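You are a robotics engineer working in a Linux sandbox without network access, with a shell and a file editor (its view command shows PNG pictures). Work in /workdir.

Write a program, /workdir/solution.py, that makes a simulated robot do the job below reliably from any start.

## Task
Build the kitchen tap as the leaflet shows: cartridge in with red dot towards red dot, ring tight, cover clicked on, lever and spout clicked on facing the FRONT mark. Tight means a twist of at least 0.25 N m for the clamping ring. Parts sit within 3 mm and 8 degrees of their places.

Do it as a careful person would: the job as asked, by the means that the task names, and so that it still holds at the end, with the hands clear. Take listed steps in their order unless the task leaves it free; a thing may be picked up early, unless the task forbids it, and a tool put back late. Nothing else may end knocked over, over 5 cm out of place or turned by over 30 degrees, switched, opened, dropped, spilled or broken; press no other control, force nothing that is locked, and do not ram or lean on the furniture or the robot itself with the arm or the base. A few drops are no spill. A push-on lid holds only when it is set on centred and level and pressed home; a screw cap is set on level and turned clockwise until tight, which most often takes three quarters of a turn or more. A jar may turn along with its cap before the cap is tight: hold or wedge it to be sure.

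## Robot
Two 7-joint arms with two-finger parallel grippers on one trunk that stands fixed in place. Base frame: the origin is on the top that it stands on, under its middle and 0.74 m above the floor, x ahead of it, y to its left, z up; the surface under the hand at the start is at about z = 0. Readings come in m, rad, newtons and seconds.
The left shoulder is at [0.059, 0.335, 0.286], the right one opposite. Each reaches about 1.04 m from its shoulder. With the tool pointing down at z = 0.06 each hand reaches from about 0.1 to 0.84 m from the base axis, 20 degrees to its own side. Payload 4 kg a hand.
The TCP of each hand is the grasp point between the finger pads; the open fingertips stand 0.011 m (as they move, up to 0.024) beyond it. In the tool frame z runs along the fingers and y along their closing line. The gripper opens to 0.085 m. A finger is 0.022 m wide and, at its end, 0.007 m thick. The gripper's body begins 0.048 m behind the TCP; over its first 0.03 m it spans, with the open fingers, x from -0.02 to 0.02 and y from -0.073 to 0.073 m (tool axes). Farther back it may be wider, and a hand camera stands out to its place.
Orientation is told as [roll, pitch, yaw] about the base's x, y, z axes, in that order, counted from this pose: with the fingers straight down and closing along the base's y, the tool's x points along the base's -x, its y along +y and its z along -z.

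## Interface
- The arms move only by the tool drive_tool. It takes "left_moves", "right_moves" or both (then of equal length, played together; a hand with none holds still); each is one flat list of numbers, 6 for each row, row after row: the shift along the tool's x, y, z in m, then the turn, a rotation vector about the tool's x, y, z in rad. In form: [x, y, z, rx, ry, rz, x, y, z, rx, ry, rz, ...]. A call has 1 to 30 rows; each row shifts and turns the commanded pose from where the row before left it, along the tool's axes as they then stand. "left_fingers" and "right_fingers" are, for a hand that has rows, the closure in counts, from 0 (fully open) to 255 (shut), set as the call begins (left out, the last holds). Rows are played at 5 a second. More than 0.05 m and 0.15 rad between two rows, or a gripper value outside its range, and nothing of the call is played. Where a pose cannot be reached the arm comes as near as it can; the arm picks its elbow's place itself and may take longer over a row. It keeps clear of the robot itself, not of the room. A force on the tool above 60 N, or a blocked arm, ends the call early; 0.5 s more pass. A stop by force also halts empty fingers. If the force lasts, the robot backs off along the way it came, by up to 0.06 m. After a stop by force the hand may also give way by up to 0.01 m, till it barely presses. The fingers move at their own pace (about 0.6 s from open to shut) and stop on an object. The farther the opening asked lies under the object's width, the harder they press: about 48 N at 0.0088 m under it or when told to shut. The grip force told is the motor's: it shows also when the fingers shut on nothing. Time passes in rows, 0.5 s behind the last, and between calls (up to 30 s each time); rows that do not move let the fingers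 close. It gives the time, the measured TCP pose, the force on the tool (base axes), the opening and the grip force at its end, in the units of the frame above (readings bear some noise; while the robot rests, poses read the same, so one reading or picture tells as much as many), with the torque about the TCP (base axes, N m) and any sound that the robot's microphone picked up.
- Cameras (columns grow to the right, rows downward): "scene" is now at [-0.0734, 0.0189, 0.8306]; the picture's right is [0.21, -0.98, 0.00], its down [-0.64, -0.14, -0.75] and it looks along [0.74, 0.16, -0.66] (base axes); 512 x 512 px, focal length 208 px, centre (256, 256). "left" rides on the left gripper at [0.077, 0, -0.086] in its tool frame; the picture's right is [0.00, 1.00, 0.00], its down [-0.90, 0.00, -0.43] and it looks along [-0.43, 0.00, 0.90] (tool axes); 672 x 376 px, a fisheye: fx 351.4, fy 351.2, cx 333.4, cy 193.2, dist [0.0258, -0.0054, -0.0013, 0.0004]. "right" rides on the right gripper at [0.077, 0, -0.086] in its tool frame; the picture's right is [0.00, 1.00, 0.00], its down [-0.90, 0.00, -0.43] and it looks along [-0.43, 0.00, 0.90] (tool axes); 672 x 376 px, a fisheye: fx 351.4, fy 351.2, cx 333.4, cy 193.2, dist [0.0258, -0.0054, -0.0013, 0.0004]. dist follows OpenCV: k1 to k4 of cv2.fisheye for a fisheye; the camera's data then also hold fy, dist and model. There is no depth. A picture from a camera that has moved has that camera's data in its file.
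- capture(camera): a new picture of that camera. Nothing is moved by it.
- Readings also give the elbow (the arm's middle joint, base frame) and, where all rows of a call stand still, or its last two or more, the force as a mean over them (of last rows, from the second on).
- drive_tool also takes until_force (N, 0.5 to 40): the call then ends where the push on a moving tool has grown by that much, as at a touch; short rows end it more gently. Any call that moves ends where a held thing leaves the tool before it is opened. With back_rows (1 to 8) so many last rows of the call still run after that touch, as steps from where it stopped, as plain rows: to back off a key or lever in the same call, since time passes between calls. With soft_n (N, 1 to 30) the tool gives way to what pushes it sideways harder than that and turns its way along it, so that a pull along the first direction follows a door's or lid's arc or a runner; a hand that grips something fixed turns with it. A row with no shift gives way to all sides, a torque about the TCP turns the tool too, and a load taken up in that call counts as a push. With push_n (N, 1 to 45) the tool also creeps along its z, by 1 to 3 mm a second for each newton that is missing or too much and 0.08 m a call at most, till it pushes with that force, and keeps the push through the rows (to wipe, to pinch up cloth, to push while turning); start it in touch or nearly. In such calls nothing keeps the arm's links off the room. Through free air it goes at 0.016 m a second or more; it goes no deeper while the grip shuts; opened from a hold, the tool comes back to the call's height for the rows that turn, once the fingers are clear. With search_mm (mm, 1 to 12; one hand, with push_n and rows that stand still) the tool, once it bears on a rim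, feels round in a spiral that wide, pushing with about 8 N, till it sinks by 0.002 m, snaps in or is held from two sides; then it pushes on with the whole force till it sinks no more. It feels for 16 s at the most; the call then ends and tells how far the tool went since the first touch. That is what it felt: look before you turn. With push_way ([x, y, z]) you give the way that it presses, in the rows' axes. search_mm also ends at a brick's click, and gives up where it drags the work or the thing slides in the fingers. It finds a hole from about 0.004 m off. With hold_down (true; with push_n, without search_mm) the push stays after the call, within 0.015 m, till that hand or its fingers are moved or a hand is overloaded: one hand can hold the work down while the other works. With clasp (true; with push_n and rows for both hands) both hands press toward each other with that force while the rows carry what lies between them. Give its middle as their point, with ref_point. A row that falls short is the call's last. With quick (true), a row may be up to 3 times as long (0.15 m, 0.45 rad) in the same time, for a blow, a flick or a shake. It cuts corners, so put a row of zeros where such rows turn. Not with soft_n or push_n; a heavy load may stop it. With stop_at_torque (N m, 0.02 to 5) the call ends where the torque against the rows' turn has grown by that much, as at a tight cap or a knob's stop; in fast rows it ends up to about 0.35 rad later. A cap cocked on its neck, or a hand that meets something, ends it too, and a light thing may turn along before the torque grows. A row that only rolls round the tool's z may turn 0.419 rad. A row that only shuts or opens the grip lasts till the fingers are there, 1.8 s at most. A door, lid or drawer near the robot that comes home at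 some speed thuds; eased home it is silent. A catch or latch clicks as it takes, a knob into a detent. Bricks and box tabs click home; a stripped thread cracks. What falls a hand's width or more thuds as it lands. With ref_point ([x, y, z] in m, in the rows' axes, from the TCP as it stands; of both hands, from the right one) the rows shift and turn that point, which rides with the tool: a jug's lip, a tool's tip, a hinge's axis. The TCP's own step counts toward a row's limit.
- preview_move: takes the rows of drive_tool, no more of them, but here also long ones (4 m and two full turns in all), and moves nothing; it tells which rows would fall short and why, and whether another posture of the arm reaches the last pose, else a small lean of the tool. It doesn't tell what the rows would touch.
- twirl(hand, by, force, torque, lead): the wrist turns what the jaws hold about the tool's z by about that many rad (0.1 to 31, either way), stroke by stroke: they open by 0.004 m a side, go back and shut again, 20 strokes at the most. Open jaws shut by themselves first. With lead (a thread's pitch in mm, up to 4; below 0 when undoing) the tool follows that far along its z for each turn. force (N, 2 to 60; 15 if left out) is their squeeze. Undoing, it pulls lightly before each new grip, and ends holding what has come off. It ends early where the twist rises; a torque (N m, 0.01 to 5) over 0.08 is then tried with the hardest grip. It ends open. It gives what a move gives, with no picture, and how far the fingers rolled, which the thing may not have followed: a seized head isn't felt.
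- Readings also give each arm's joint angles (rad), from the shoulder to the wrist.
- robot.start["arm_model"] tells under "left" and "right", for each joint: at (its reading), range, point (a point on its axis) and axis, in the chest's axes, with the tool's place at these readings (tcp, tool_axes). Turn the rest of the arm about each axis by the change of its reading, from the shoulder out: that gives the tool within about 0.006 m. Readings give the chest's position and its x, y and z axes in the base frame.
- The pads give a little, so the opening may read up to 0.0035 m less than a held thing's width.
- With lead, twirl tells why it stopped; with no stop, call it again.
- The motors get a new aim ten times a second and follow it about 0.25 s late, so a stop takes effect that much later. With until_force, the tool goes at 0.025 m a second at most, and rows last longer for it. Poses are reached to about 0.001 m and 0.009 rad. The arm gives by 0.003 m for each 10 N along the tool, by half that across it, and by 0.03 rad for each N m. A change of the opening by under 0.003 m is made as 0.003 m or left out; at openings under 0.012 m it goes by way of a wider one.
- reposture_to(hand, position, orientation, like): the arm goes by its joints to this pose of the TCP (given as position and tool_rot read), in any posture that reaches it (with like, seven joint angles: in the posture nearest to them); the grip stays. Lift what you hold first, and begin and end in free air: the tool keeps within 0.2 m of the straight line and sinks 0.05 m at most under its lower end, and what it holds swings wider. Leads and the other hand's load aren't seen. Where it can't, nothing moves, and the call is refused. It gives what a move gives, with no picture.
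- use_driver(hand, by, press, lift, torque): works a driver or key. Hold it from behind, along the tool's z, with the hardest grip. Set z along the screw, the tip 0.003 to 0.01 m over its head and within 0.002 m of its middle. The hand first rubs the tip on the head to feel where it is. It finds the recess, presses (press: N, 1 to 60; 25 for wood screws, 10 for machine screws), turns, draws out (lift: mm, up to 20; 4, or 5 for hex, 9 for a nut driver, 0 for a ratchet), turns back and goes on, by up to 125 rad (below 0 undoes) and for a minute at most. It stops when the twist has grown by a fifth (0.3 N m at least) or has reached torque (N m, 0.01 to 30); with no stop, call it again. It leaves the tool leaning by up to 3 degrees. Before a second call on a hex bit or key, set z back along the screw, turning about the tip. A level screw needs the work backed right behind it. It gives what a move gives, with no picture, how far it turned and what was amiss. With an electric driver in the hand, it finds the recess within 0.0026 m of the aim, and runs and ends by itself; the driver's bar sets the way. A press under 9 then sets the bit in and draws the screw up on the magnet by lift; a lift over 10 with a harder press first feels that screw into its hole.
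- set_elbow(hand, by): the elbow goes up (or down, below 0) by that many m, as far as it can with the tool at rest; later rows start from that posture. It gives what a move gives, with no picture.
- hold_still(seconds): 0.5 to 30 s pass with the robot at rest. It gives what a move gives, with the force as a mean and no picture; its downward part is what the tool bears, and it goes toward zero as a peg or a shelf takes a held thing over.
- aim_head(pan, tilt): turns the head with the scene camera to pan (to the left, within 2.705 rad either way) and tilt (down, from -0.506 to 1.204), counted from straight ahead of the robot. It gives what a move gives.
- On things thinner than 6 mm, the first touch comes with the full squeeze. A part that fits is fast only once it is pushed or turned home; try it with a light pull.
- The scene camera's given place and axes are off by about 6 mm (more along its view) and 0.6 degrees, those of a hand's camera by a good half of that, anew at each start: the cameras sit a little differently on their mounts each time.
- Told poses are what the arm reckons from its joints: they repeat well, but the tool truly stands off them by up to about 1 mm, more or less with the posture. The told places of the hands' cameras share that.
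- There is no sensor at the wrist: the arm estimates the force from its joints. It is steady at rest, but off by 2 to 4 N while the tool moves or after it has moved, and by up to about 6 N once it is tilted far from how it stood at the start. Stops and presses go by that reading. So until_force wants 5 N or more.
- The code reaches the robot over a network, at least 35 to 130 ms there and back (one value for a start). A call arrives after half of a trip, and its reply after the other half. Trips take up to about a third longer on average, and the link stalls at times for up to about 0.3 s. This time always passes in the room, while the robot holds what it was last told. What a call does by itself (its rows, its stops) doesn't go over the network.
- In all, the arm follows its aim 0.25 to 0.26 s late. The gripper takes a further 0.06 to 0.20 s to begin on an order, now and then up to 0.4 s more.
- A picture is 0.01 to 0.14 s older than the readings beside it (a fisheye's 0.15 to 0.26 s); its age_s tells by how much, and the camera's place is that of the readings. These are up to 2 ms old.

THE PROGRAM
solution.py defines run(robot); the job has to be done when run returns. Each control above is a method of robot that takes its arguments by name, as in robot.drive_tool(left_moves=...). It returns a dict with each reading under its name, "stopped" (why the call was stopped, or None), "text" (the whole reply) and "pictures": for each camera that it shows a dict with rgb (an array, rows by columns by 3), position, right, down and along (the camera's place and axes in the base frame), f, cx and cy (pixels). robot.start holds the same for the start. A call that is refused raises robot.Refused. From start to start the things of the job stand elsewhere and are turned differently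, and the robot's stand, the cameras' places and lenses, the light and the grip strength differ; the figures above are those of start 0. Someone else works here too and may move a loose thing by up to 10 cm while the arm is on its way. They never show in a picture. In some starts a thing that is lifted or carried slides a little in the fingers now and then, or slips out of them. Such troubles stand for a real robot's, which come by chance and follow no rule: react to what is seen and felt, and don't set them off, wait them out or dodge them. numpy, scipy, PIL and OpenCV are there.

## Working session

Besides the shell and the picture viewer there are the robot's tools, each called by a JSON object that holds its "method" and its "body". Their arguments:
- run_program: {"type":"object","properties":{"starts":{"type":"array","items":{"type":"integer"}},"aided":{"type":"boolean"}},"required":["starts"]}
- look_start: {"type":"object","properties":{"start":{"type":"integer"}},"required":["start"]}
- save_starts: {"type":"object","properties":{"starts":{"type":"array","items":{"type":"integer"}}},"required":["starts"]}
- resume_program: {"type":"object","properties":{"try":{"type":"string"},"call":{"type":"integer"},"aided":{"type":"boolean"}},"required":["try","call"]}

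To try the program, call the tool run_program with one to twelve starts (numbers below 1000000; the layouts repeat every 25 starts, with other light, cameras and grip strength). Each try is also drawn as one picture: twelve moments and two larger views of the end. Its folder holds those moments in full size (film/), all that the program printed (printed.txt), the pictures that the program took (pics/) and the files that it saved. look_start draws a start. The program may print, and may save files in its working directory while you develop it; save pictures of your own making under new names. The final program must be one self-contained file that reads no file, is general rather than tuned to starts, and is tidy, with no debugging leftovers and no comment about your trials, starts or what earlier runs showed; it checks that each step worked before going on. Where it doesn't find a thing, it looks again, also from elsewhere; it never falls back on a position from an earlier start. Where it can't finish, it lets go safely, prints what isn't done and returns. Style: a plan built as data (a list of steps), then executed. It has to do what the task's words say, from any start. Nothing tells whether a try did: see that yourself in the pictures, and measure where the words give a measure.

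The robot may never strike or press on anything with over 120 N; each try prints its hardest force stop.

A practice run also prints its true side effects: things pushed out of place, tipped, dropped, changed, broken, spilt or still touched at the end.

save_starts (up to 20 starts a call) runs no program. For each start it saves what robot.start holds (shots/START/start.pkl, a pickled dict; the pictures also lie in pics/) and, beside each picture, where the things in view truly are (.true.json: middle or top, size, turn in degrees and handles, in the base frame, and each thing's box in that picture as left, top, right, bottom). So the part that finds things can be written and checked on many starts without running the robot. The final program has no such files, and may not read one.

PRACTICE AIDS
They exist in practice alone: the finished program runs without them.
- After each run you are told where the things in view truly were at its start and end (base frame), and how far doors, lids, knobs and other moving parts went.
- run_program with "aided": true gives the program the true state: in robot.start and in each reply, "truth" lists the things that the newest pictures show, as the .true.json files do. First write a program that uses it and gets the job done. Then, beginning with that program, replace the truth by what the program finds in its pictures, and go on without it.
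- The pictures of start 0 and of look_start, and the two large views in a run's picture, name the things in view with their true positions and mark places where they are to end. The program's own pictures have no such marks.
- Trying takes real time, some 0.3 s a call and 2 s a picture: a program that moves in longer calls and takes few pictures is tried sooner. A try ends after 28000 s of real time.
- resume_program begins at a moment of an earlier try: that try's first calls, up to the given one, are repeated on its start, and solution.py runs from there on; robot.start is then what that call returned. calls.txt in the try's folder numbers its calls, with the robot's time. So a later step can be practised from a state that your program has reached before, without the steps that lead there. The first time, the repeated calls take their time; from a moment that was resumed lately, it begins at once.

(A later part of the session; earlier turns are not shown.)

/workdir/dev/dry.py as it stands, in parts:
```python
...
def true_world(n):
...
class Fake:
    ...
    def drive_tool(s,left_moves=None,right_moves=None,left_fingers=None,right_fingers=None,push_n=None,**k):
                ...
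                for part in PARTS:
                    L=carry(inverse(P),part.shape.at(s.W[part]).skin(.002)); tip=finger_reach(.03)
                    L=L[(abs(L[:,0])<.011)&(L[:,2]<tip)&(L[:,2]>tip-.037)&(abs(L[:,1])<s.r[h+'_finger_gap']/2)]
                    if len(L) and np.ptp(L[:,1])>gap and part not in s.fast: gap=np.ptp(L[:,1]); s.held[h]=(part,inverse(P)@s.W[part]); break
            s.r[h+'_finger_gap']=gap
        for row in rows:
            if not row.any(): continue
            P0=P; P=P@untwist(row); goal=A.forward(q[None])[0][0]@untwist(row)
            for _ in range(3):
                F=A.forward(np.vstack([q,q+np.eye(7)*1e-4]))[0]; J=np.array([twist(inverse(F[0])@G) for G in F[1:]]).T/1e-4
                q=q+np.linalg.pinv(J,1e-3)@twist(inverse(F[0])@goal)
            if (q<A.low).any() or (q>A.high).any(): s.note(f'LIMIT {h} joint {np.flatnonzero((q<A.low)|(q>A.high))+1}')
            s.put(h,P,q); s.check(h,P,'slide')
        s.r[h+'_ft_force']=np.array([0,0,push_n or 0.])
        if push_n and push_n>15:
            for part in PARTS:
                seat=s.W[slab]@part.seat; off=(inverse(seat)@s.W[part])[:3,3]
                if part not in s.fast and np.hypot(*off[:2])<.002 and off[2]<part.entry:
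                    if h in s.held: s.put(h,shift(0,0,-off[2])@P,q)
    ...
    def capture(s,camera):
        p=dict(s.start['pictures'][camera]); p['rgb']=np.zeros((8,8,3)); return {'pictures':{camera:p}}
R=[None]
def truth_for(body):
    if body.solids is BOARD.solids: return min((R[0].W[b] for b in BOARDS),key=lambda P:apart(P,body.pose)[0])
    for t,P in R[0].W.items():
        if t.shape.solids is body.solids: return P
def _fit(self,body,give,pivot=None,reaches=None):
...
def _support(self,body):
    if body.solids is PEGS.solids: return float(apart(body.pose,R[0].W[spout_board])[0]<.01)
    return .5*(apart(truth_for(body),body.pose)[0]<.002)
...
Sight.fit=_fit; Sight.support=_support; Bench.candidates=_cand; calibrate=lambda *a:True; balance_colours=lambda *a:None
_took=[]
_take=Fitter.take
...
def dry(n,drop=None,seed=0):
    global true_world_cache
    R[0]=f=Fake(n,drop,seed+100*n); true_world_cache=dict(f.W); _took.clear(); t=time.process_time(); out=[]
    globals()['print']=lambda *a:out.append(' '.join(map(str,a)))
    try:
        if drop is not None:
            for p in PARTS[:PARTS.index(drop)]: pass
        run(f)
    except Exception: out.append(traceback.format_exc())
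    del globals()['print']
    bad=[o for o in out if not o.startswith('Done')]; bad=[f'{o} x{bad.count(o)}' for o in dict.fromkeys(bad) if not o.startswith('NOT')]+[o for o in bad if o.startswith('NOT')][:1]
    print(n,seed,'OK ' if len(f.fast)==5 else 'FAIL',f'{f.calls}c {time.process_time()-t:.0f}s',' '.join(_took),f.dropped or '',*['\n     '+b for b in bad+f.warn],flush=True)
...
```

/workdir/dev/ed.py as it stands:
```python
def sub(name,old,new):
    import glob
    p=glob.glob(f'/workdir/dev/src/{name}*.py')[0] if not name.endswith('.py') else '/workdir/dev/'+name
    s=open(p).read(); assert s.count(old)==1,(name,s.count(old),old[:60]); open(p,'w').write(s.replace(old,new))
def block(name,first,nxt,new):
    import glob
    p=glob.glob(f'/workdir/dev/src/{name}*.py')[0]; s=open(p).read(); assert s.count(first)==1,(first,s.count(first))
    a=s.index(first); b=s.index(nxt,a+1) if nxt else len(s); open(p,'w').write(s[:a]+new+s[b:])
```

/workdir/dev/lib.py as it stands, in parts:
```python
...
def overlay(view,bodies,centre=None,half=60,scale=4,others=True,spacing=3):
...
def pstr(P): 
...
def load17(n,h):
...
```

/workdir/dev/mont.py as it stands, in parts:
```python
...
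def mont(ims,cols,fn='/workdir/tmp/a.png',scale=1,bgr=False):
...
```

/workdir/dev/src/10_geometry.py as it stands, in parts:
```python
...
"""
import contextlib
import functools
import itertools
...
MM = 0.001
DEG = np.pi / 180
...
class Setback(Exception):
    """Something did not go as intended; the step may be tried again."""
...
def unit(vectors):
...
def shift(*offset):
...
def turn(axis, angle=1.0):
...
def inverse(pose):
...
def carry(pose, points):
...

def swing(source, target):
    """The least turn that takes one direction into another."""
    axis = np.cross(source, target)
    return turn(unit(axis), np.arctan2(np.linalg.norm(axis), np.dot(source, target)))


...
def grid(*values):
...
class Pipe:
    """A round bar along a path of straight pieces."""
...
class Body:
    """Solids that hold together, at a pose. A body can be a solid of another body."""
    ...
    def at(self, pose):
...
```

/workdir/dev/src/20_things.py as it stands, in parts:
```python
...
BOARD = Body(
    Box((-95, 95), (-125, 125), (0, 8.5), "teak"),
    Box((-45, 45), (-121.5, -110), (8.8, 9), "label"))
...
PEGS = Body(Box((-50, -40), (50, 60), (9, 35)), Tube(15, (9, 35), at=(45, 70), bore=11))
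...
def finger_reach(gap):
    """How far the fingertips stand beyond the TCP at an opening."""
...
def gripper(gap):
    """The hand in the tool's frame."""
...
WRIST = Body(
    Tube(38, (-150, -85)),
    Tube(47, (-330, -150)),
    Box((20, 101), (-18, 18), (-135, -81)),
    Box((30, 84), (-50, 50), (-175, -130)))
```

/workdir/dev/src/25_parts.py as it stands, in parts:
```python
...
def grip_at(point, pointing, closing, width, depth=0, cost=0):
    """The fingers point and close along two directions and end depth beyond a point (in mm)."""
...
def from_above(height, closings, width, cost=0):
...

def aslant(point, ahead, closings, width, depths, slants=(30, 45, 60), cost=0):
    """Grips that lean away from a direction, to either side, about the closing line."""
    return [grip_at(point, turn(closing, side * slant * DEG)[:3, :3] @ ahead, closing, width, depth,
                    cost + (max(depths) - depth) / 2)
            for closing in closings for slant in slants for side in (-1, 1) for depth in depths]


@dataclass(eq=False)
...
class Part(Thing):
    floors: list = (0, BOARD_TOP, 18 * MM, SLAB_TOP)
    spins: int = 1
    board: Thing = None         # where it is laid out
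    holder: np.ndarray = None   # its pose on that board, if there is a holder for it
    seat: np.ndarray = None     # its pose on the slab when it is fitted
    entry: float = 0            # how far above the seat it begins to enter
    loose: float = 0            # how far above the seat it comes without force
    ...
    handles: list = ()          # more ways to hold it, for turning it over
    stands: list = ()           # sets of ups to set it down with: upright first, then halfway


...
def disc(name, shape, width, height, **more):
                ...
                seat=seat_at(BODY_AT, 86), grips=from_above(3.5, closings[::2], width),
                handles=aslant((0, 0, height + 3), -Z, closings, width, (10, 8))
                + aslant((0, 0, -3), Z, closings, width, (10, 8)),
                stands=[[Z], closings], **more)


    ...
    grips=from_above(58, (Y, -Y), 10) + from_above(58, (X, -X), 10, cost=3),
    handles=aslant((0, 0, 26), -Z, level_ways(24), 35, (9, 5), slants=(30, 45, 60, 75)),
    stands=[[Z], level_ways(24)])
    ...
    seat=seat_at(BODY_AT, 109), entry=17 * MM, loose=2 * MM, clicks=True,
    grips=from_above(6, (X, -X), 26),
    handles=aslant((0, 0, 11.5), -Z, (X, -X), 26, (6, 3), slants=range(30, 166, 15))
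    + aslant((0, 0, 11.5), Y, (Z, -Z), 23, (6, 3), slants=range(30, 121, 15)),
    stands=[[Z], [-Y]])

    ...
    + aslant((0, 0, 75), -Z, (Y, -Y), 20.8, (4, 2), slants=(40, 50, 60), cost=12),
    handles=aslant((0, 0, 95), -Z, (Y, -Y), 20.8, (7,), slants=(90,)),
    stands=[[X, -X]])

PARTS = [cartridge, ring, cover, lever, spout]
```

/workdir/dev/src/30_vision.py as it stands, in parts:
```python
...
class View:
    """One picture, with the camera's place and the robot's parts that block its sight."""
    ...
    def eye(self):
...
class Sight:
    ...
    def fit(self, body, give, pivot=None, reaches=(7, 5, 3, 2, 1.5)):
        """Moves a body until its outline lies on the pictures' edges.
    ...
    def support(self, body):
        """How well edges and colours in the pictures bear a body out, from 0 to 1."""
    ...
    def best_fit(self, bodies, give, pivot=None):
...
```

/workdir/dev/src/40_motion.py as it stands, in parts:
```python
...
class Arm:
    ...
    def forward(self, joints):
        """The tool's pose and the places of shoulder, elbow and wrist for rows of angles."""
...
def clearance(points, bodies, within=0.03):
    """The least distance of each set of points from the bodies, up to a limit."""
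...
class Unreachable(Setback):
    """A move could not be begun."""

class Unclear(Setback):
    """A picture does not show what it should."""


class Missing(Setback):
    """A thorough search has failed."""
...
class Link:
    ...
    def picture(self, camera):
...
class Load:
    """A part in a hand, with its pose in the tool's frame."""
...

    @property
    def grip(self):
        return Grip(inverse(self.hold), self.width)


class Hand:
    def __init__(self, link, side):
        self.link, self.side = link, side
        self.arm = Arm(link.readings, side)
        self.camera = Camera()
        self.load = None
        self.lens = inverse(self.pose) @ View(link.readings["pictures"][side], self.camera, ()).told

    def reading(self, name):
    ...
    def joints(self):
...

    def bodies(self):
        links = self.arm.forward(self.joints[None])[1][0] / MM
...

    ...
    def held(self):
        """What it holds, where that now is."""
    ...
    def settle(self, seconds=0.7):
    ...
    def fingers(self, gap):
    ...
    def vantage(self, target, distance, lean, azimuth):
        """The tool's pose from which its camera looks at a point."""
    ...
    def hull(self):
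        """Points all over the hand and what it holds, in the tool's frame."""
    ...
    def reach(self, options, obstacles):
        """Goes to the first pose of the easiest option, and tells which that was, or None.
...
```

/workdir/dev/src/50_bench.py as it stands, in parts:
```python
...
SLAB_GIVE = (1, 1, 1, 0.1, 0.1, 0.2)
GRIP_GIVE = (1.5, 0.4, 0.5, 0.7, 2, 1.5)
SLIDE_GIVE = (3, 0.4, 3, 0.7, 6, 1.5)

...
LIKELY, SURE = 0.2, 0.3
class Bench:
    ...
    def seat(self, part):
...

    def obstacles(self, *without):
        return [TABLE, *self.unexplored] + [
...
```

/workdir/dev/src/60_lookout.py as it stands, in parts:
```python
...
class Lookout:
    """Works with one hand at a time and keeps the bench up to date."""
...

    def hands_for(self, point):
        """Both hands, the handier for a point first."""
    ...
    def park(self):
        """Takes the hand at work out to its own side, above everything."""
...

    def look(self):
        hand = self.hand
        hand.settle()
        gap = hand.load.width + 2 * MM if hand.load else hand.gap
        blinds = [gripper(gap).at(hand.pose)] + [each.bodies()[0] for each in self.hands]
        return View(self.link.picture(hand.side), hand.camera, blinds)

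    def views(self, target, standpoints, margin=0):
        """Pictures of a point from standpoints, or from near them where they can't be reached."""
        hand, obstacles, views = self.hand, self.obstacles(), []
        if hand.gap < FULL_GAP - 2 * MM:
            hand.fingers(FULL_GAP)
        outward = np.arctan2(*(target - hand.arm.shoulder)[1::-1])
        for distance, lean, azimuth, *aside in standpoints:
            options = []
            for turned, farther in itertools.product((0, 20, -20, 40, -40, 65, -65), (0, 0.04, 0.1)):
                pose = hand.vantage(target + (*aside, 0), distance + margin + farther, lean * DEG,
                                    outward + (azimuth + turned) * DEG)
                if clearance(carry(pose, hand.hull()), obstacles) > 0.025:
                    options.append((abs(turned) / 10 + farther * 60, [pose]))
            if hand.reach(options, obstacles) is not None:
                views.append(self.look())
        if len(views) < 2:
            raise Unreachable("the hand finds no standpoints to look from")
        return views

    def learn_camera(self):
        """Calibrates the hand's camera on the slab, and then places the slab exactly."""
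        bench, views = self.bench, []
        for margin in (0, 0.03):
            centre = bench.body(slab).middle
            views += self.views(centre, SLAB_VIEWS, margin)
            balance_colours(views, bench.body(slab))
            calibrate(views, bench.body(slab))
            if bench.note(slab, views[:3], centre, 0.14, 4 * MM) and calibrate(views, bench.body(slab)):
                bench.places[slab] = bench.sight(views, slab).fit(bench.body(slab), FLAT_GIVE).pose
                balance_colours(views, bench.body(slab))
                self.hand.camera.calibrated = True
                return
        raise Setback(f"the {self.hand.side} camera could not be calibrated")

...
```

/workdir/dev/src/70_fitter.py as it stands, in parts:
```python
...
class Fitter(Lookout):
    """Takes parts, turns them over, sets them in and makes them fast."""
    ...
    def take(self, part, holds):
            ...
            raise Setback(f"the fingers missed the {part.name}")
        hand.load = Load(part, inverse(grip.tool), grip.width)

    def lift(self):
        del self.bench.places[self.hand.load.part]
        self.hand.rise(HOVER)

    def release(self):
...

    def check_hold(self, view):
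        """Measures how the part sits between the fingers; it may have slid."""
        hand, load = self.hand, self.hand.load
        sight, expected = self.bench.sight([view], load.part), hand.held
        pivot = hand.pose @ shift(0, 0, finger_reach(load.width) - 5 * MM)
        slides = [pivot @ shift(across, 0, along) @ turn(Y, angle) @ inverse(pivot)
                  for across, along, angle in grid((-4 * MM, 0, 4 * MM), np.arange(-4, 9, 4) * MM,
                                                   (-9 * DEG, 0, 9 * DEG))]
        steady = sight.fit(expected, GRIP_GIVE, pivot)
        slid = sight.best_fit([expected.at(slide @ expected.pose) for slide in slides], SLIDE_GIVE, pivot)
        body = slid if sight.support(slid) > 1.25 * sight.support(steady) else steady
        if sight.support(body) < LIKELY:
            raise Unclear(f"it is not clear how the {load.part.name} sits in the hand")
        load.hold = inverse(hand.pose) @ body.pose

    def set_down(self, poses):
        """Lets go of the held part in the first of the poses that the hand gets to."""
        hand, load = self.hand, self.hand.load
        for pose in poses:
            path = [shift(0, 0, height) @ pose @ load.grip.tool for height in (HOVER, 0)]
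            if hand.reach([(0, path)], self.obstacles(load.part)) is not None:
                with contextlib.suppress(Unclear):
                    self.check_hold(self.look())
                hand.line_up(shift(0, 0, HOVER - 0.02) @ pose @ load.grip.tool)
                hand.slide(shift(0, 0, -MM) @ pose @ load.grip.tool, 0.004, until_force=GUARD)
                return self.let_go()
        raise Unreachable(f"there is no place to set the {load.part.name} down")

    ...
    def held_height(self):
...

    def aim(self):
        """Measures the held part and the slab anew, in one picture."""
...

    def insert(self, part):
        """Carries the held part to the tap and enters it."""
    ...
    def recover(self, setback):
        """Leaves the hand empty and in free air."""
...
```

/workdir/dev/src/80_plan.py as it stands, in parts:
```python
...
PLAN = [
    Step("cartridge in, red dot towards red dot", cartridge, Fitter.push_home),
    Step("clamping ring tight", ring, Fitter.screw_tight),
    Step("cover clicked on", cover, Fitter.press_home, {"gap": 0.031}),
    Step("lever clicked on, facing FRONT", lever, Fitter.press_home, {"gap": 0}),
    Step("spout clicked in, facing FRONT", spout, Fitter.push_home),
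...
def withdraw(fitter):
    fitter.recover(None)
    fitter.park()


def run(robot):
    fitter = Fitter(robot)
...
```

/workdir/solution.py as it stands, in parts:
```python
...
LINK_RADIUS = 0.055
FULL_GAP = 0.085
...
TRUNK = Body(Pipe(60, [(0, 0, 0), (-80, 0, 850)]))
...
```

```bash
cd /workdir; cat > tmp/e.py <<'E'
exec(open('/workdir/dev/ed.py').read())
block('40','    def bodies(self):','    @property\n    def held','''    @property
    def pads(self):
        """The frame of the tool, moved out to where the fingers bear on its load."""
        return self.pose @ shift(0, 0, finger_reach(self.gap) - 5 * MM)

    def bodies(self):
        """The arm, the gripper and the wrist."""
        links = self.arm.forward(self.joints[None])[1][0] / MM
        gap = self.load.width + 2 * MM if self.load else self.gap
        return [Body(Pipe(LINK_RADIUS / MM, [links[0] * (1, 1, 0), *links])),
                gripper(gap).at(self.pose), WRIST.at(self.pose)]

''')
sub('50','''GRIP_GIVE = (1.5, 0.4, 0.5, 0.7, 2, 1.5)
SLIDE_GIVE = (3, 0.4, 3, 0.7, 6, 1.5)''','''GRIP_GIVE = (1, 0.3, 0.2, 0.2, 0.2, 0.5)
SLIDE_GIVE = (0.5, 0.3, 2, 0.2, 0.2, 0.5)
PIVOT_GIVE = (3, 0.3, 3, 0.5, 6, 1.5)''')
block('60','    def obstacles(','    def hands_for','''    @property
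    def other(self):
        return next(hand for hand in self.hands if hand is not self.hand)

    def obstacles(self, *without):
        other = self.other
        load = [other.held] if other.load else []
        return [*self.bench.obstacles(*without), TRUNK, *other.bodies(), *load]

''')
block('60','    def look(self):','    def learn_camera','''    def look(self):
        hand = self.hand
        hand.settle()
        return View(self.link.picture(hand.side), hand.camera, hand.bodies()[:2] + self.other.bodies())

    def view_from(self, target, distance, lean, azimuth):
        """A picture of a point from a standpoint or from near it, or None."""
        hand, obstacles, options = self.hand, self.obstacles(), []
        if hand.gap < FULL_GAP - 2 * MM:
            hand.fingers(FULL_GAP)
        for turned, farther in itertools.product((0, 20, -20, 40, -40, 65, -65), (0, 0.04, 0.1)):
            pose = hand.vantage(target, distance + farther, lean, azimuth + turned * DEG)
            if clearance(carry(pose, hand.hull()), obstacles) > 0.025:
                options.append((abs(turned) / 10 + farther * 60, [pose]))
        return None if hand.reach(options, obstacles) is None else self.look()

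    def views(self, target, standpoints, margin=0):
        outward = bearing(target - self.hand.arm.shoulder)
        views = [self.view_from(target + (*aside, 0), distance + margin, lean * DEG, outward + azimuth * DEG)
                 for distance, lean, azimuth, *aside in standpoints]
        views = [view for view in views if view]
        if len(views) < 2:
            raise Unreachable("the hand finds no standpoints to look from")
        return views

    def side_view(self):
        """A picture of the held part by the other hand, along the closing line, or None."""
        worker, helper = self.hand, self.other
        target, closing = worker.held.middle, worker.pose[:3, 1]
        ways = sorted((closing, -closing), key=(target - helper.arm.shoulder).dot)
        self.hand = helper
        try:
            views = (self.view_from(target, 0.26, 55 * DEG, bearing(way)) for way in ways)
            view = next(filter(None, views), None) if helper.camera.calibrated else None
            self.park()
        finally:
            self.hand = worker
        return view

''')
sub('10','''def swing(source''','''def bearing(way):
    return np.arctan2(way[1], way[0])


def swing(source''')
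sub('25','grips=from_above(6, (X, -X), 26),','grips=from_above(6, [X], 26) + from_above(6, [-X], 26, cost=3),')
sub('70','''        hand.load = Load(part, inverse(grip.tool), grip.width)
''','''        hand.load = Load(part, inverse(grip.tool), grip.width)
        self.note_hold(bench.sight([self.look()], part).fit(hand.held, GRIP_GIVE, hand.pads))

    def note_hold(self, body):
        self.hand.load.hold = inverse(self.hand.pose) @ body.pose
''')
block('70','    def check_hold','    def set_down','''    def check_hold(self, view):
        """Follows a part that has slid up or down in the fingers. Tells whether all is as it was."""
        hand = self.hand
        sight, expected = self.bench.sight([view], hand.load.part), hand.held
        steady = sight.fit(expected, GRIP_GIVE, hand.pads)
        slid = sight.best_fit([expected.at(shift(0, 0, -drop * MM) @ expected.pose)
                               for drop in (-4, 3, 6, 9)], SLIDE_GIVE, hand.pads)
        body = slid if sight.support(slid) > 1.15 * sight.support(steady) else steady
        self.note_hold(body)
        return sight.support(body) > SURE and np.linalg.norm(body.middle - expected.middle) < MM

    def remeasure_hold(self, view):
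        """Finds out anew how the part sits, with a second picture from the side if there is one."""
        hand, bench, beside = self.hand, self.bench, self.side_view()
        sight, body = bench.sight([view], hand.load.part), hand.held
        if beside:
            beside.told = bench.places[slab] @ inverse(self.slab_in(beside)) @ beside.told
            sight, pads = bench.sight([view, beside], hand.load.part), hand.pads
            moves = [pads @ shift(across * MM, 0, along * MM) @ turn(Y, angle * DEG) @ inverse(pads)
                     for across, along, angle in grid((-3, 3), (-4, 0, 4), range(-15, 16, 5))]
            body = sight.best_fit([body.at(move @ body.pose) for move in [np.eye(4), *moves]],
                                  PIVOT_GIVE, pads)
        if sight.support(body) < LIKELY:
            raise Setback(f"it is not clear how the {hand.load.part.name} sits in the hand")
        self.note_hold(body)

''')
sub('70','''                with contextlib.suppress(Unclear):
                    self.check_hold(self.look())
''','''                self.check_hold(self.look())
''')
sub('40','''class Unclear(Setback):
    """A picture does not show what it should."""


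''','')
sub('10','import contextlib\n','')
block('70','    def aim(self):','    def insert','''    def slab_in(self, view):
        """The slab's pose as a picture shows it past the held part."""
        hand, bench = self.hand, self.bench
        sight = bench.sight([view], slab, hand.load.part, more=[hand.held])
        body = sight.fit(bench.body(slab), SLAB_GIVE, bench.seat(hand.load.part))
        if sight.support(body) < LIKELY:
            raise Setback("the slab is no longer where it was")
        return body.pose

    def aim(self, in_doubt=False):
        """Measures the held part and the slab anew, in one picture."""
        view = self.look()
        unchanged = self.check_hold(view)
        self.bench.places[slab] = self.slab_in(view)
        if in_doubt or not unchanged:
            self.remeasure_hold(view)

''')
sub('70','''        for _ in range(3):
            self.aim()
''','''        for attempt in range(3):
            self.aim(in_doubt=attempt > 0)
''')
sub('80','''    fitter.recover(None)
    fitter.park()
''','''    fitter.recover(None)
    fitter.park()
    for fitter.hand in fitter.hands:
        fitter.park()
''')
s=open('/workdir/dev/dry.py').read().replace('body.solids is BOARD.solids','body.known is BOARD.known').replace('t.shape.solids is body.solids','t.shape.known is body.known').replace('body.solids is PEGS.solids','body.known is PEGS.known')
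s=s.replace("_took=[]","""_aim=Fitter.aim
def aim(self,in_doubt=False):
    _aim(self,in_doubt or (SIDE and self.held_height()<.05))
Fitter.aim=aim
_side=Lookout.side_view
def side(self):
    h=self.hand; v=_side(self); _took.append('side:'+('none' if v is None else f'{np.degrees(np.arcsin(abs(unit((v.eye-h.held.middle)*(1,1,0))@h.pose[:3,0]))):.0f}')); return v
Lookout.side_view=side
import os; SIDE=bool(os.environ.get('SIDE'))
_took=[]""")
s=s.replace("p=dict(s.start['pictures'][camera]); p['rgb']=np.zeros((8,8,3)); return","""p=dict(s.start['pictures'][camera]); p['rgb']=np.zeros((8,8,3))
        if camera!='scene': p['position']=carry(s.pose(camera),(.077,0,-.086))
        return""")
open('/workdir/dev/dry.py','w').write(s)
E
python tmp/e.py;  export OMP_NUM_THREADS=1 OPENBLAS_NUM_THREADS=1; time (SIDE=1 python dev/dry.py "range(0,25,2)" > tmp/d0.txt & SIDE=1 python dev/dry.py "range(1,25,2)" > tmp/d1.txt; wait); cat tmp/d0.txt tmp/d1.txt
```

```text
0 0 OK  259c 18s car:r0 side:0 cla:r0 side:0 cov:r0 side:20 lev:l17 side:20 spo:l3 side:20 
2 0 OK  263c 18s car:r0 side:0 cla:r0 side:20 cov:r0 side:0 lev:l2 side:20 spo:l3 side:0 
4 0 OK  263c 20s car:r0 side:0 cla:r0 side:20 cov:r0 side:0 lev:l2 side:20 spo:l3 side:20 
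6 0 OK  288c 23s car:r28 car:l0 side:0 cla:r0 side:0 cov:r0 side:0 lev:l2 side:0 spo:l3 side:65 
8 0 OK  270c 20s car:r0 side:0 cla:r0 side:0 cov:r0 side:0 lev:l11 side:20 spo:l3 side:20 
10 0 OK  266c 21s car:l0 side:0 cla:r0 side:20 cov:r0 side:20 lev:l11 side:20 spo:l3 side:20 
12 0 OK  262c 20s car:r0 side:40 cla:r0 side:0 cov:r0 side:0 lev:l2 side:20 spo:l3 side:20 
14 0 OK  266c 23s car:r0 side:0 cla:r0 side:65 cov:r0 side:65 lev:l2 side:20 spo:l3 side:20 
16 0 OK  264c 22s car:r0 side:20 cla:r0 side:20 cov:r0 side:20 lev:l2 side:20 spo:l3 side:20 
18 0 OK  258c 16s car:r0 side:0 cla:r0 side:0 cov:r0 side:0 lev:l11 side:20 spo:l3 side:40 
20 0 OK  263c 22s car:r0 side:20 cla:r0 side:40 cov:r0 side:0 lev:l2 side:20 spo:l3 side:20 
22 0 OK  265c 19s car:r0 side:65 cla:r0 side:0 cov:r0 side:0 lev:l2 side:40 spo:l3 side:65 
24 0 OK  259c 23s car:r0 side:65 cla:r0 side:40 cov:r0 side:20 lev:l2 side:0 spo:l3 side:0 
1 0 OK  262c 21s car:r0 side:40 cla:r0 side:20 cov:l0 side:0 lev:l2 side:20 spo:l3 side:20 
3 0 OK  268c 18s car:r0 side:0 cla:r0 side:0 cov:r0 side:0 lev:l13 side:0 spo:l3 side:20 
5 0 OK  260c 21s car:r0 side:65 cla:r0 side:0 cov:r0 side:0 lev:l2 side:40 spo:l3 side:20 
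7 0 FAIL 257c 29s car:r0 side:0 cla:r0 side:40 cov:r0 side:20  
     Setback: the lever lies where it can't be taken x10 
     NOT done: lever clicked on, facing FRONT
9 0 OK  267c 23s car:r0 side:65 cla:r0 side:20 cov:r0 side:0 lev:l2 side:65 spo:l3 side:65 
11 0 OK  260c 19s car:r0 side:40 cla:r0 side:0 cov:r0 side:0 lev:l2 side:40 spo:l3 side:40 
13 0 OK  266c 17s car:r0 side:0 cla:r0 side:0 cov:r0 side:0 lev:l2 side:20 spo:l3 side:0 
15 0 OK  259c 19s car:r0 side:65 cla:r0 side:0 cov:r0 side:0 lev:l2 side:40 spo:l3 side:40 
17 0 FAIL 259c 25s car:r0 side:65 cla:r0 side:0 cov:r0 side:0  
     Setback: the lever lies where it can't be taken x10 
     NOT done: lever clicked on, facing FRONT
19 0 OK  257c 19s car:r0 side:40 cla:r0 side:0 cov:r0 side:0 lev:l2 side:20 spo:l3 side:20 
21 0 OK  265c 24s car:r0 side:0 cla:r0 side:20 cov:r0 side:20 lev:l2 side:0 spo:l3 side:20 
23 0 OK  286c 19s car:r45 car:l0 side:0 cla:r0 side:0 cov:r0 side:0 lev:l2 side:65 spo:l3 side:20 
real	4m49.156s
user	8m39.481s
sys	0m1.439s
```

```bash
cd /workdir; cat > tmp/v1.py <<'E'
import sys; sys.argv=['x']
src=open('/workdir/dev/dry.py').read().split('class Fake')[0]; exec(src)
for n in (0,3,7,8,10,17,18):
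    W=true_world(n); print(n,pstr(inverse(W[spout_board])@W[lever]))
V,P=load17(32,'left')
mont([overlay(v,[],None,scale=1) for v in V['tap lever']+V['spout parts board'][:1]],2)
E
python tmp/v1.py
```

```text
0 (-92.9,31.6,11.3) yaw -64.0 tilt 17.0
3 (-20.3,27.8,12.5) yaw -108.0 tilt 13.0
7 (-71.7,39.9,11.1) yaw 19.0 tilt 11.0
8 (-61.5,11.7,11.1) yaw 178.0 tilt 11.0
10 (-88.8,33.7,11.1) yaw 137.0 tilt 11.0
17 (-18.4,33.4,11.1) yaw -50.0 tilt 11.0
18 (-76.7,21.2,11.1) yaw 86.0 tilt 11.0
```

View /workdir/tmp/a.png

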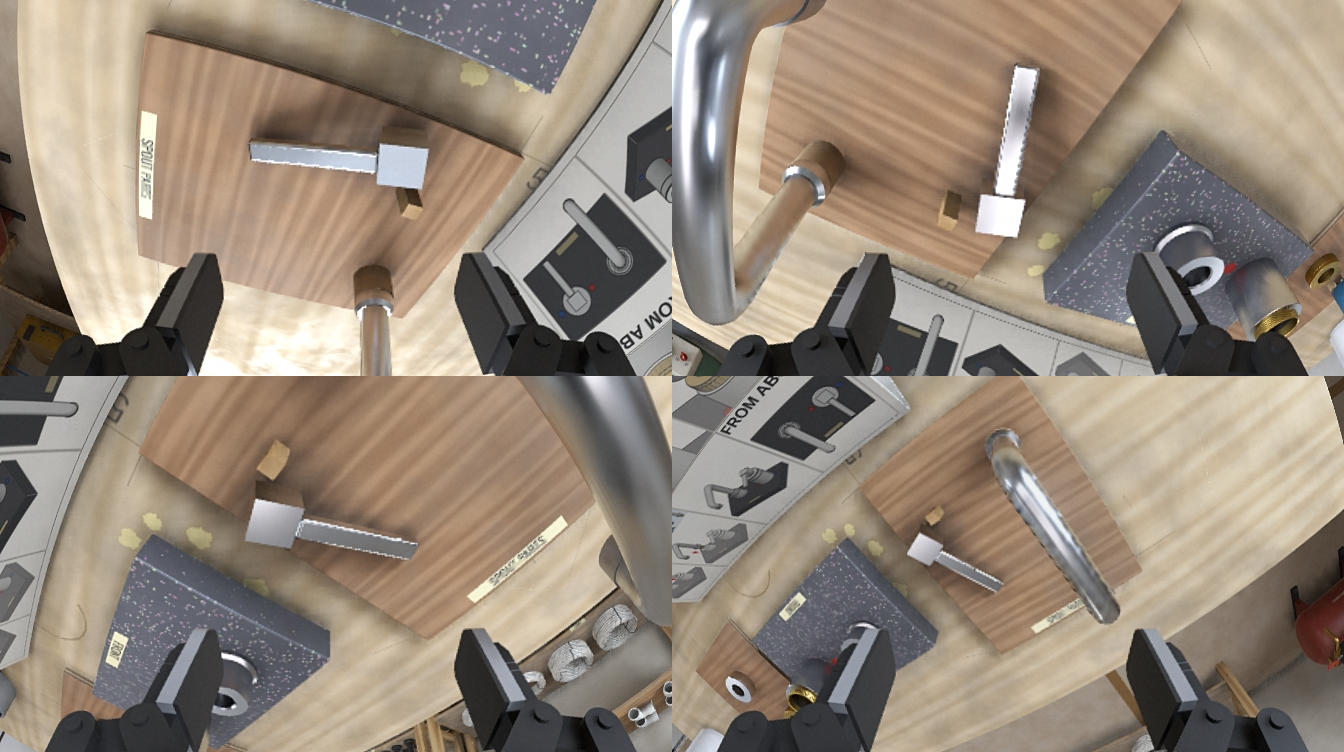

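```bash
cd /workdir; cat > tmp/e.py <<'E'
exec(open('/workdir/dev/ed.py').read())
sub('25','''def aslant(point, ahead, closings, width, depths, slants=(30, 45, 60), cost=0):
    """Grips that lean away from a direction, to either side, about the closing line."""
    return [grip_at(point, turn(closing, side * slant * DEG)[:3, :3] @ ahead, closing, width, depth,
                    cost + (max(depths) - depth) / 2)
            for closing in closings for slant in slants for side in (-1, 1) for depth in depths]
''','''def aslant(point, ahead, closings, width, depths, slants=(30, 45, 60), cost=0):
    """Grips that lean away from a direction, to either side, about the closing line."""
    return [grip_at(point, turn(closing, slant * DEG)[:3, :3] @ ahead, closing, width, depth,
                    cost + (max(depths) - depth) / 2)
            for closing in closings for slant in sorted({*slants, *np.negative(slants)})
            for depth in depths]
''')
sub('25','''    stands: list = ()           # sets of ups to set it down with: upright first, then halfway
''','''    stands: list = ()           # sets of ups to set it down with, the most useful first
''')
sub('25','''                handles=aslant((0, 0, height + 3), -Z, closings, width, (10, 8))
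                + aslant((0, 0, -3), Z, closings, width, (10, 8)),
                stands=[[Z], closings], **more)''','''                handles=aslant((0, 0, height + 3), -Z, closings, width, (10, 8), (0, 30, 45, 60))
                + aslant((0, 0, -3), Z, closings, width, (10, 8), (0, 30, 45, 60)),
                stands=[[Z], closings, [-Z]], **more)''')
sub('25','slants=(30, 45, 60, 75)),','slants=range(0, 91, 15)),')
sub('25','''    handles=aslant((0, 0, 11.5), -Z, (X, -X), 26, (6, 3), slants=range(30, 166, 15))
    + aslant((0, 0, 11.5), Y, (Z, -Z), 23, (6, 3), slants=range(30, 121, 15)),
    stands=[[Z], [-Y]])''','''    handles=aslant((0, 0, 11.5), -Z, (X, -X), 26, (6, 3), slants=range(30, 181, 15))
    + aslant((0, 0, 11.5), Y, (Z, -Z), 23, (6, 3), slants=range(30, 121, 15))
    + [grip for out in (30, 45, 60)
       for grip in aslant((0, -out, 19.5), -Z, (X, -X), 14, (7, 2), (0, 180), cost=6)
       + aslant((0, -out, 19.5), Y, (Z, -Z), 7, (7,), (90,), cost=6)],
    stands=[[Z], [-Y], [-Z, X, -X]])''')
sub('25','''    handles=aslant((0, 0, 95), -Z, (Y, -Y), 20.8, (7,), slants=(90,)),''','''    handles=aslant((0, 0, 95), -Z, (Y, -Y), 20.8, (7,), slants=(90,))
    + aslant((0, -45, 133), Y, (Z, -Z), 20.8, (7,), slants=(90,)),''')
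s=open('/workdir/dev/dry.py').read()
s=s.replace("""            for p in PARTS[:PARTS.index(drop)]: pass
""","""            k=PARTS.index(drop); PLAN[:]=FULL[k:k+1]
            for p in PARTS[:k]: f.W[p]=f.W[slab]@p.seat; f.fast.add(p)
            PRE[:]=PARTS[:k]; f.fast|=set(PARTS[k+1:])
""").replace("_took=[]","""FULL=list(PLAN); PRE=[]
_ts=Fitter.take_stock
def ts(self):
    _ts(self)
    for p in PRE: self.bench.places[p]=self.bench.seat(p); self.bench.fitted.append(p)
Fitter.take_stock=ts
_took=[]""")
open('/workdir/dev/dry.py','w').write(s)
E
python tmp/e.py;  export OMP_NUM_THREADS=1 OPENBLAS_NUM_THREADS=1; time ( (python dev/dry.py "[7,17]"; python dev/dry.py "range(0,25,2)" lever; python dev/dry.py "range(0,25,2)" ring ) > tmp/d0.txt & (python dev/dry.py "range(1,25,2)" spout;  python dev/dry.py "range(1,25,2)" cartridge) > tmp/d1.txt; wait); cat tmp/d0.txt tmp/d1.txt
```

```text
Still running in the background as job /tmp/bash_jobs.1000/1463f959133e (pid 4185).
```

```bash
cd /workdir; cat /tmp/bash_jobs.1000/1463f959133e/rc 2>/dev/null; wc tmp/d0.txt tmp/d1.txt; tail -n 100 tmp/d0.txt | cut -c1-220; echo ------; tail -n 100 tmp/d1.txt | cut -c1-220; wc dev/src/*.py
```

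```text
  56  671 4074 tmp/d0.txt
  58  739 4490 tmp/d1.txt
 114 1410 8564 total
7 0 OK  263c 15s car:r0 cla:r0 cov:r0 lev:l11 lev:l12 spo:l3 
17 0 OK  269c 18s car:r0 cla:r0 cov:r0 lev:l11 lev:l12 spo:l3 
0 0 OK  160c 12s lev:l17 lev:l15 lev:l30 lev:l12 lever up[-0. -1. -0.] (496.0,188.2,22.1) yaw -31.6 tilt 90.0 
     Setback: the lever slipped out of the fingers x1
2 0 FAIL 142c 43s lev:l2 lever up[-0. -0. -1.] (563.5,221.2,32.1) yaw 0.0 tilt 180.0 
     Setback: the lever slipped out of the fingers x1 
     Setback: the lever lies where it can't be taken x9 
     NOT done: lever clicked on, facing FRONT
4 0 FAIL 124c 11s lev:l2 lever up[-1. -0. -0.] (599.8,214.3,22.1) yaw 56.4 tilt 90.0 
     Setback: the lever slipped out of the fingers x1 
     Setback: the lever lies where it can't be taken x9 
     NOT done: lever clicked on, facing FRONT
6 0 OK  132c 8s lev:l2 lev:l12 lev:l12 lever up[0.  0.2 1. ] (528.3,281.8,12.4) yaw -13.8 tilt 12.4 
     Setback: the lever slipped out of the fingers x1
8 0 FAIL 126c 45s lev:l11 lever up[-0. -0. -1.] (587.3,217.2,32.1) yaw 0.0 tilt 180.0 
     Setback: the lever slipped out of the fingers x1 
     Setback: the lever lies where it can't be taken x9 
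     NOT done: lever clicked on, facing FRONT
10 0 FAIL 124c 12s lev:l11 lever up[0.  0.2 1. ] (516.9,249.4,12.4) yaw 68.7 tilt 12.4 
     Setback: the lever slipped out of the fingers x1 
     Setback: the lever lies where it can't be taken x9 
     NOT done: lever clicked on, facing FRONT
12 0 FAIL 109c 106s lev:l2 lever up[-1. -0. -0.] (521.3,191.4,22.1) yaw 129.8 tilt 90.0 
     Setback: the lever slipped out of the fingers x1 
     Setback: the lever lies where it can't be taken x9 
     NOT done: lever clicked on, facing FRONT
14 0 OK  163c 11s lev:l2 lev:r15 lev:r30 lev:r12 lever up[-0. -0. -1.] (486.7,31.9,59.1) yaw 0.0 tilt 180.0 
     Setback: the lever slipped out of the fingers x1
16 0 OK  166c 13s lev:l2 lev:l15 lev:r30 lev:l12 lever up[-0. -1. -0.] (459.2,136.8,22.1) yaw 28.8 tilt 90.0 
     Setback: the lever slipped out of the fingers x1
18 0 FAIL 867c 159s lev:l11 lev:l15 lev:l15 lev:l15 lev:l15 lev:l15 lev:l15 lev:l15 lev:l15 lev:l15 lev:l15 lev:l15 lev:l15 lev:l15 lev:l15 lev:l15 lev:l15 lev:l15 lev:l15 lev:l15 lev:l15 lev:l15 lev:l15 lev:l15 lev:l15 
     Setback: the lever slipped out of the fingers x1 
     Setback: the lever will not stand upright x9 
     NOT done: lever clicked on, facing FRONT
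20 0 FAIL 143c 12s lev:l2 lever up[1. 0. 0.] (473.4,305.6,22.1) yaw 42.3 tilt 90.0 
     Setback: the lever slipped out of the fingers x1 
     Setback: the lever lies where it can't be taken x9 
     NOT done: lever clicked on, facing FRONT
22 0 FAIL 141c 72s lev:l2 lever up[-1. -0. -0.] (521.7,213.5,22.1) yaw 68.5 tilt 90.0 
     Setback: the lever slipped out of the fingers x1 
     Setback: the lever lies where it can't be taken x9 
     NOT done: lever clicked on, facing FRONT
24 0 FAIL 108c 11s lev:l2 lever up[-1. -0. -0.] (403.8,121.4,13.1) yaw 126.4 tilt 90.0 
     Setback: the lever slipped out of the fingers x1 
     Setback: the lever lies where it can't be taken x9 
     NOT done: lever clicked on, facing FRONT
0 0 OK  162c 13s cla:r0 cla:r45 cla:r30 cla:r0 clamping ring up[-0. -0. -1.] (590.2,-195.4,22.8) yaw 0.0 tilt 180.0 
     Setback: the clamping ring slipped out of the fingers x1
2 0 OK  107c 7s cla:r0 cla:r0 clamping ring up[0. 0. 1.] (319.8,-181.8,8.8) yaw -161.7 tilt 0.0 
     Setback: the clamping ring slipped out of the fingers x1
4 0 OK  108c 7s cla:r0 cla:r0 clamping ring up[0. 0. 1.] (360.5,-220.7,8.8) yaw 153.8 tilt 0.0 
     Setback: the clamping ring slipped out of the fingers x1
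6 0 OK  107c 7s cla:r0 cla:r0 clamping ring up[0. 0. 1.] (260.4,-135.1,8.8) yaw -13.8 tilt 0.0 
     Setback: the clamping ring slipped out of the fingers x1
8 0 OK  107c 7s cla:r0 cla:r0 clamping ring up[0. 0. 1.] (353.8,-177.3,8.8) yaw -168.7 tilt 0.0 
     Setback: the clamping ring slipped out of the fingers x1
------
1 0 OK  125c 8s spo:l3 spo:l50 spo:l0 spout up[-1. -0. -0.] (635.1,188.5,24.0) yaw -145.4 tilt 90.0 
     Setback: the spout slipped out of the fingers x1
3 0 OK  122c 9s spo:l3 spo:l30 spo:l0 spout up[1. 0. 0.] (546.6,297.1,24.0) yaw 116.7 tilt 90.0 
     Setback: the spout slipped out of the fingers x1
5 0 FAIL 105c 10s spo:l3 spout up[1. 0. 0.] (378.6,14.5,51.0) yaw -159.6 tilt 90.0 
     Setback: the spout slipped out of the fingers x1 
     Setback: the spout lies where it can't be taken x9 
     NOT done: spout clicked in, facing FRONT
7 0 OK  120c 8s spo:l3 spo:l30 spo:l0 spout up[-1. -0. -0.] (411.7,163.5,51.0) yaw 8.5 tilt 90.0 
     Setback: the spout slipped out of the fingers x1
9 0 OK  150c 11s spo:l3 spo:l0 spo:l40 spo:l0 spout up[1. 0. 0.] (596.2,278.1,24.0) yaw 179.2 tilt 90.0 
     Setback: the spout slipped out of the fingers x1
11 0 OK  146c 11s spo:l3 spo:l0 spo:r40 spo:r0 spout up[1. 0. 0.] (576.4,175.8,24.0) yaw -161.1 tilt 90.0 
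     Setback: the spout slipped out of the fingers x1
13 0 OK  164c 12s spo:l3 spo:l0 spo:l0 spo:l40 spo:l0 spout up[1. 0. 0.] (552.3,190.7,24.0) yaw 177.6 tilt 90.0 
     Setback: the spout slipped out of the fingers x1
15 0 OK  144c 11s spo:l3 spo:l0 spo:l50 spo:l0 spout up[-1. -0. -0.] (672.7,251.0,24.0) yaw -117.0 tilt 90.0 
     Setback: the spout slipped out of the fingers x1
17 0 OK  144c 11s spo:l3 spo:l0 spo:r40 spo:r0 spout up[1. 0. 0.] (559.9,167.9,24.0) yaw 144.3 tilt 90.0 
     Setback: the spout slipped out of the fingers x1
19 0 FAIL 105c 10s spo:l3 spout up[1. 0. 0.] (403.3,32.7,51.0) yaw 151.2 tilt 90.0 
     Setback: the spout slipped out of the fingers x1 
     Setback: the spout lies where it can't be taken x9 
     NOT done: spout clicked in, facing FRONT
21 0 OK  123c 9s spo:l3 spo:l50 spo:l0 spout up[-1. -0. -0.] (745.8,354.4,24.0) yaw -121.8 tilt 90.0 
     Setback: the spout slipped out of the fingers x1
23 0 FAIL 824c 72s spo:l3 spo:l0 spo:l0 spo:l0 spo:l0 spo:l0 spo:l0 spo:l0 spo:l0 spo:l0 spo:l0 spo:l0 spo:l0 spo:l0 spo:l0 spo:l0 spo:l0 spo:l0 spo:l0 spo:l0 spo:l0 spo:l0 spo:l0 spo:l0 spo:l0 spo:l0 spo:l0 spo:l0 spo:l
     Setback: the spout slipped out of the fingers x1 
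     Setback: the spout will not stand upright x9 
     NOT done: spout clicked in, facing FRONT
1 0 FAIL 104c 13s car:r0 cartridge up[1. 0. 0.] (242.9,-278.1,26.5) yaw -49.8 tilt 90.0 
     Setback: the cartridge slipped out of the fingers x1 
     Setback: the hand finds no way to the cartridge x9 
     NOT done: cartridge in, red dot towards red dot
3 0 OK  106c 7s car:r0 car:r0 cartridge up[0. 0. 1.] (279.2,-203.8,14.0) yaw 29.3 tilt 0.0 
     Setback: the cartridge slipped out of the fingers x1
5 0 OK  126c 8s car:r0 car:r33 car:r0 cartridge up[1. 0. 0.] (204.4,-260.8,17.5) yaw 159.1 tilt 90.0 
     Setback: the cartridge slipped out of the fingers x1
7 0 FAIL 121c 17s car:r0 cartridge up[1. 0. 0.] (339.4,-174.4,26.5) yaw 31.6 tilt 90.0 
     Setback: the cartridge slipped out of the fingers x1 
     Setback: the hand finds no way to the cartridge x9 
     NOT done: cartridge in, red dot towards red dot
9 0 OK  130c 10s car:r0 car:r21 car:l0 cartridge up[1. 0. 0.] (351.6,-233.4,26.5) yaw 47.4 tilt 90.0 
     Setback: the cartridge slipped out of the fingers x1
11 0 OK  103c 7s car:r0 car:r0 cartridge up[0. 0. 1.] (285.6,-287.9,14.0) yaw -133.8 tilt 0.0 
     Setback: the cartridge slipped out of the fingers x1
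13 0 OK  125c 8s car:r0 car:r45 car:r0 cartridge up[1. 0. 0.] (280.8,-270.3,26.5) yaw 177.6 tilt 90.0 
     Setback: the cartridge slipped out of the fingers x1
15 0 OK  126c 8s car:r0 car:r45 car:r0 cartridge up[1. 0. 0.] (264.7,-165.1,26.5) yaw 110.7 tilt 90.0 
     Setback: the cartridge slipped out of the fingers x1
17 0 OK  103c 7s car:r0 car:r0 cartridge up[0. 0. 1.] (260.7,-164.8,14.0) yaw -81.0 tilt 0.0 
     Setback: the cartridge slipped out of the fingers x1
19 0 OK  103c 7s car:r0 car:r0 cartridge up[0. 0. 1.] (254.1,-204.6,14.0) yaw -38.7 tilt 0.0 
     Setback: the cartridge slipped out of the fingers x1
21 0 OK  126c 10s car:r0 car:r45 car:l0 cartridge up[1. 0. 0.] (280.2,-282.0,26.5) yaw 130.5 tilt 90.0 
     Setback: the cartridge slipped out of the fingers x1
23 0 OK  128c 11s car:r45 car:r45 car:l0 cartridge up[1. 0. 0.] (213.2,-266.6,26.5) yaw -161.3 tilt 90.0 
     Setback: the cartridge slipped out of the fingers x1
  337  1519 12963 dev/src/10_geometry.py
   86   516  3599 dev/src/20_things.py
  115   722  5162 dev/src/25_parts.py
  345  1938 16942 dev/src/30_vision.py
  356  1789 16328 dev/src/40_motion.py
  125   749  6103 dev/src/50_bench.py
  194   989  9200 dev/src/60_lookout.py
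  347  1719 16200 dev/src/70_fitter.py
   74   196  2204 dev/src/80_plan.py
 1979 10137 88701 total
```

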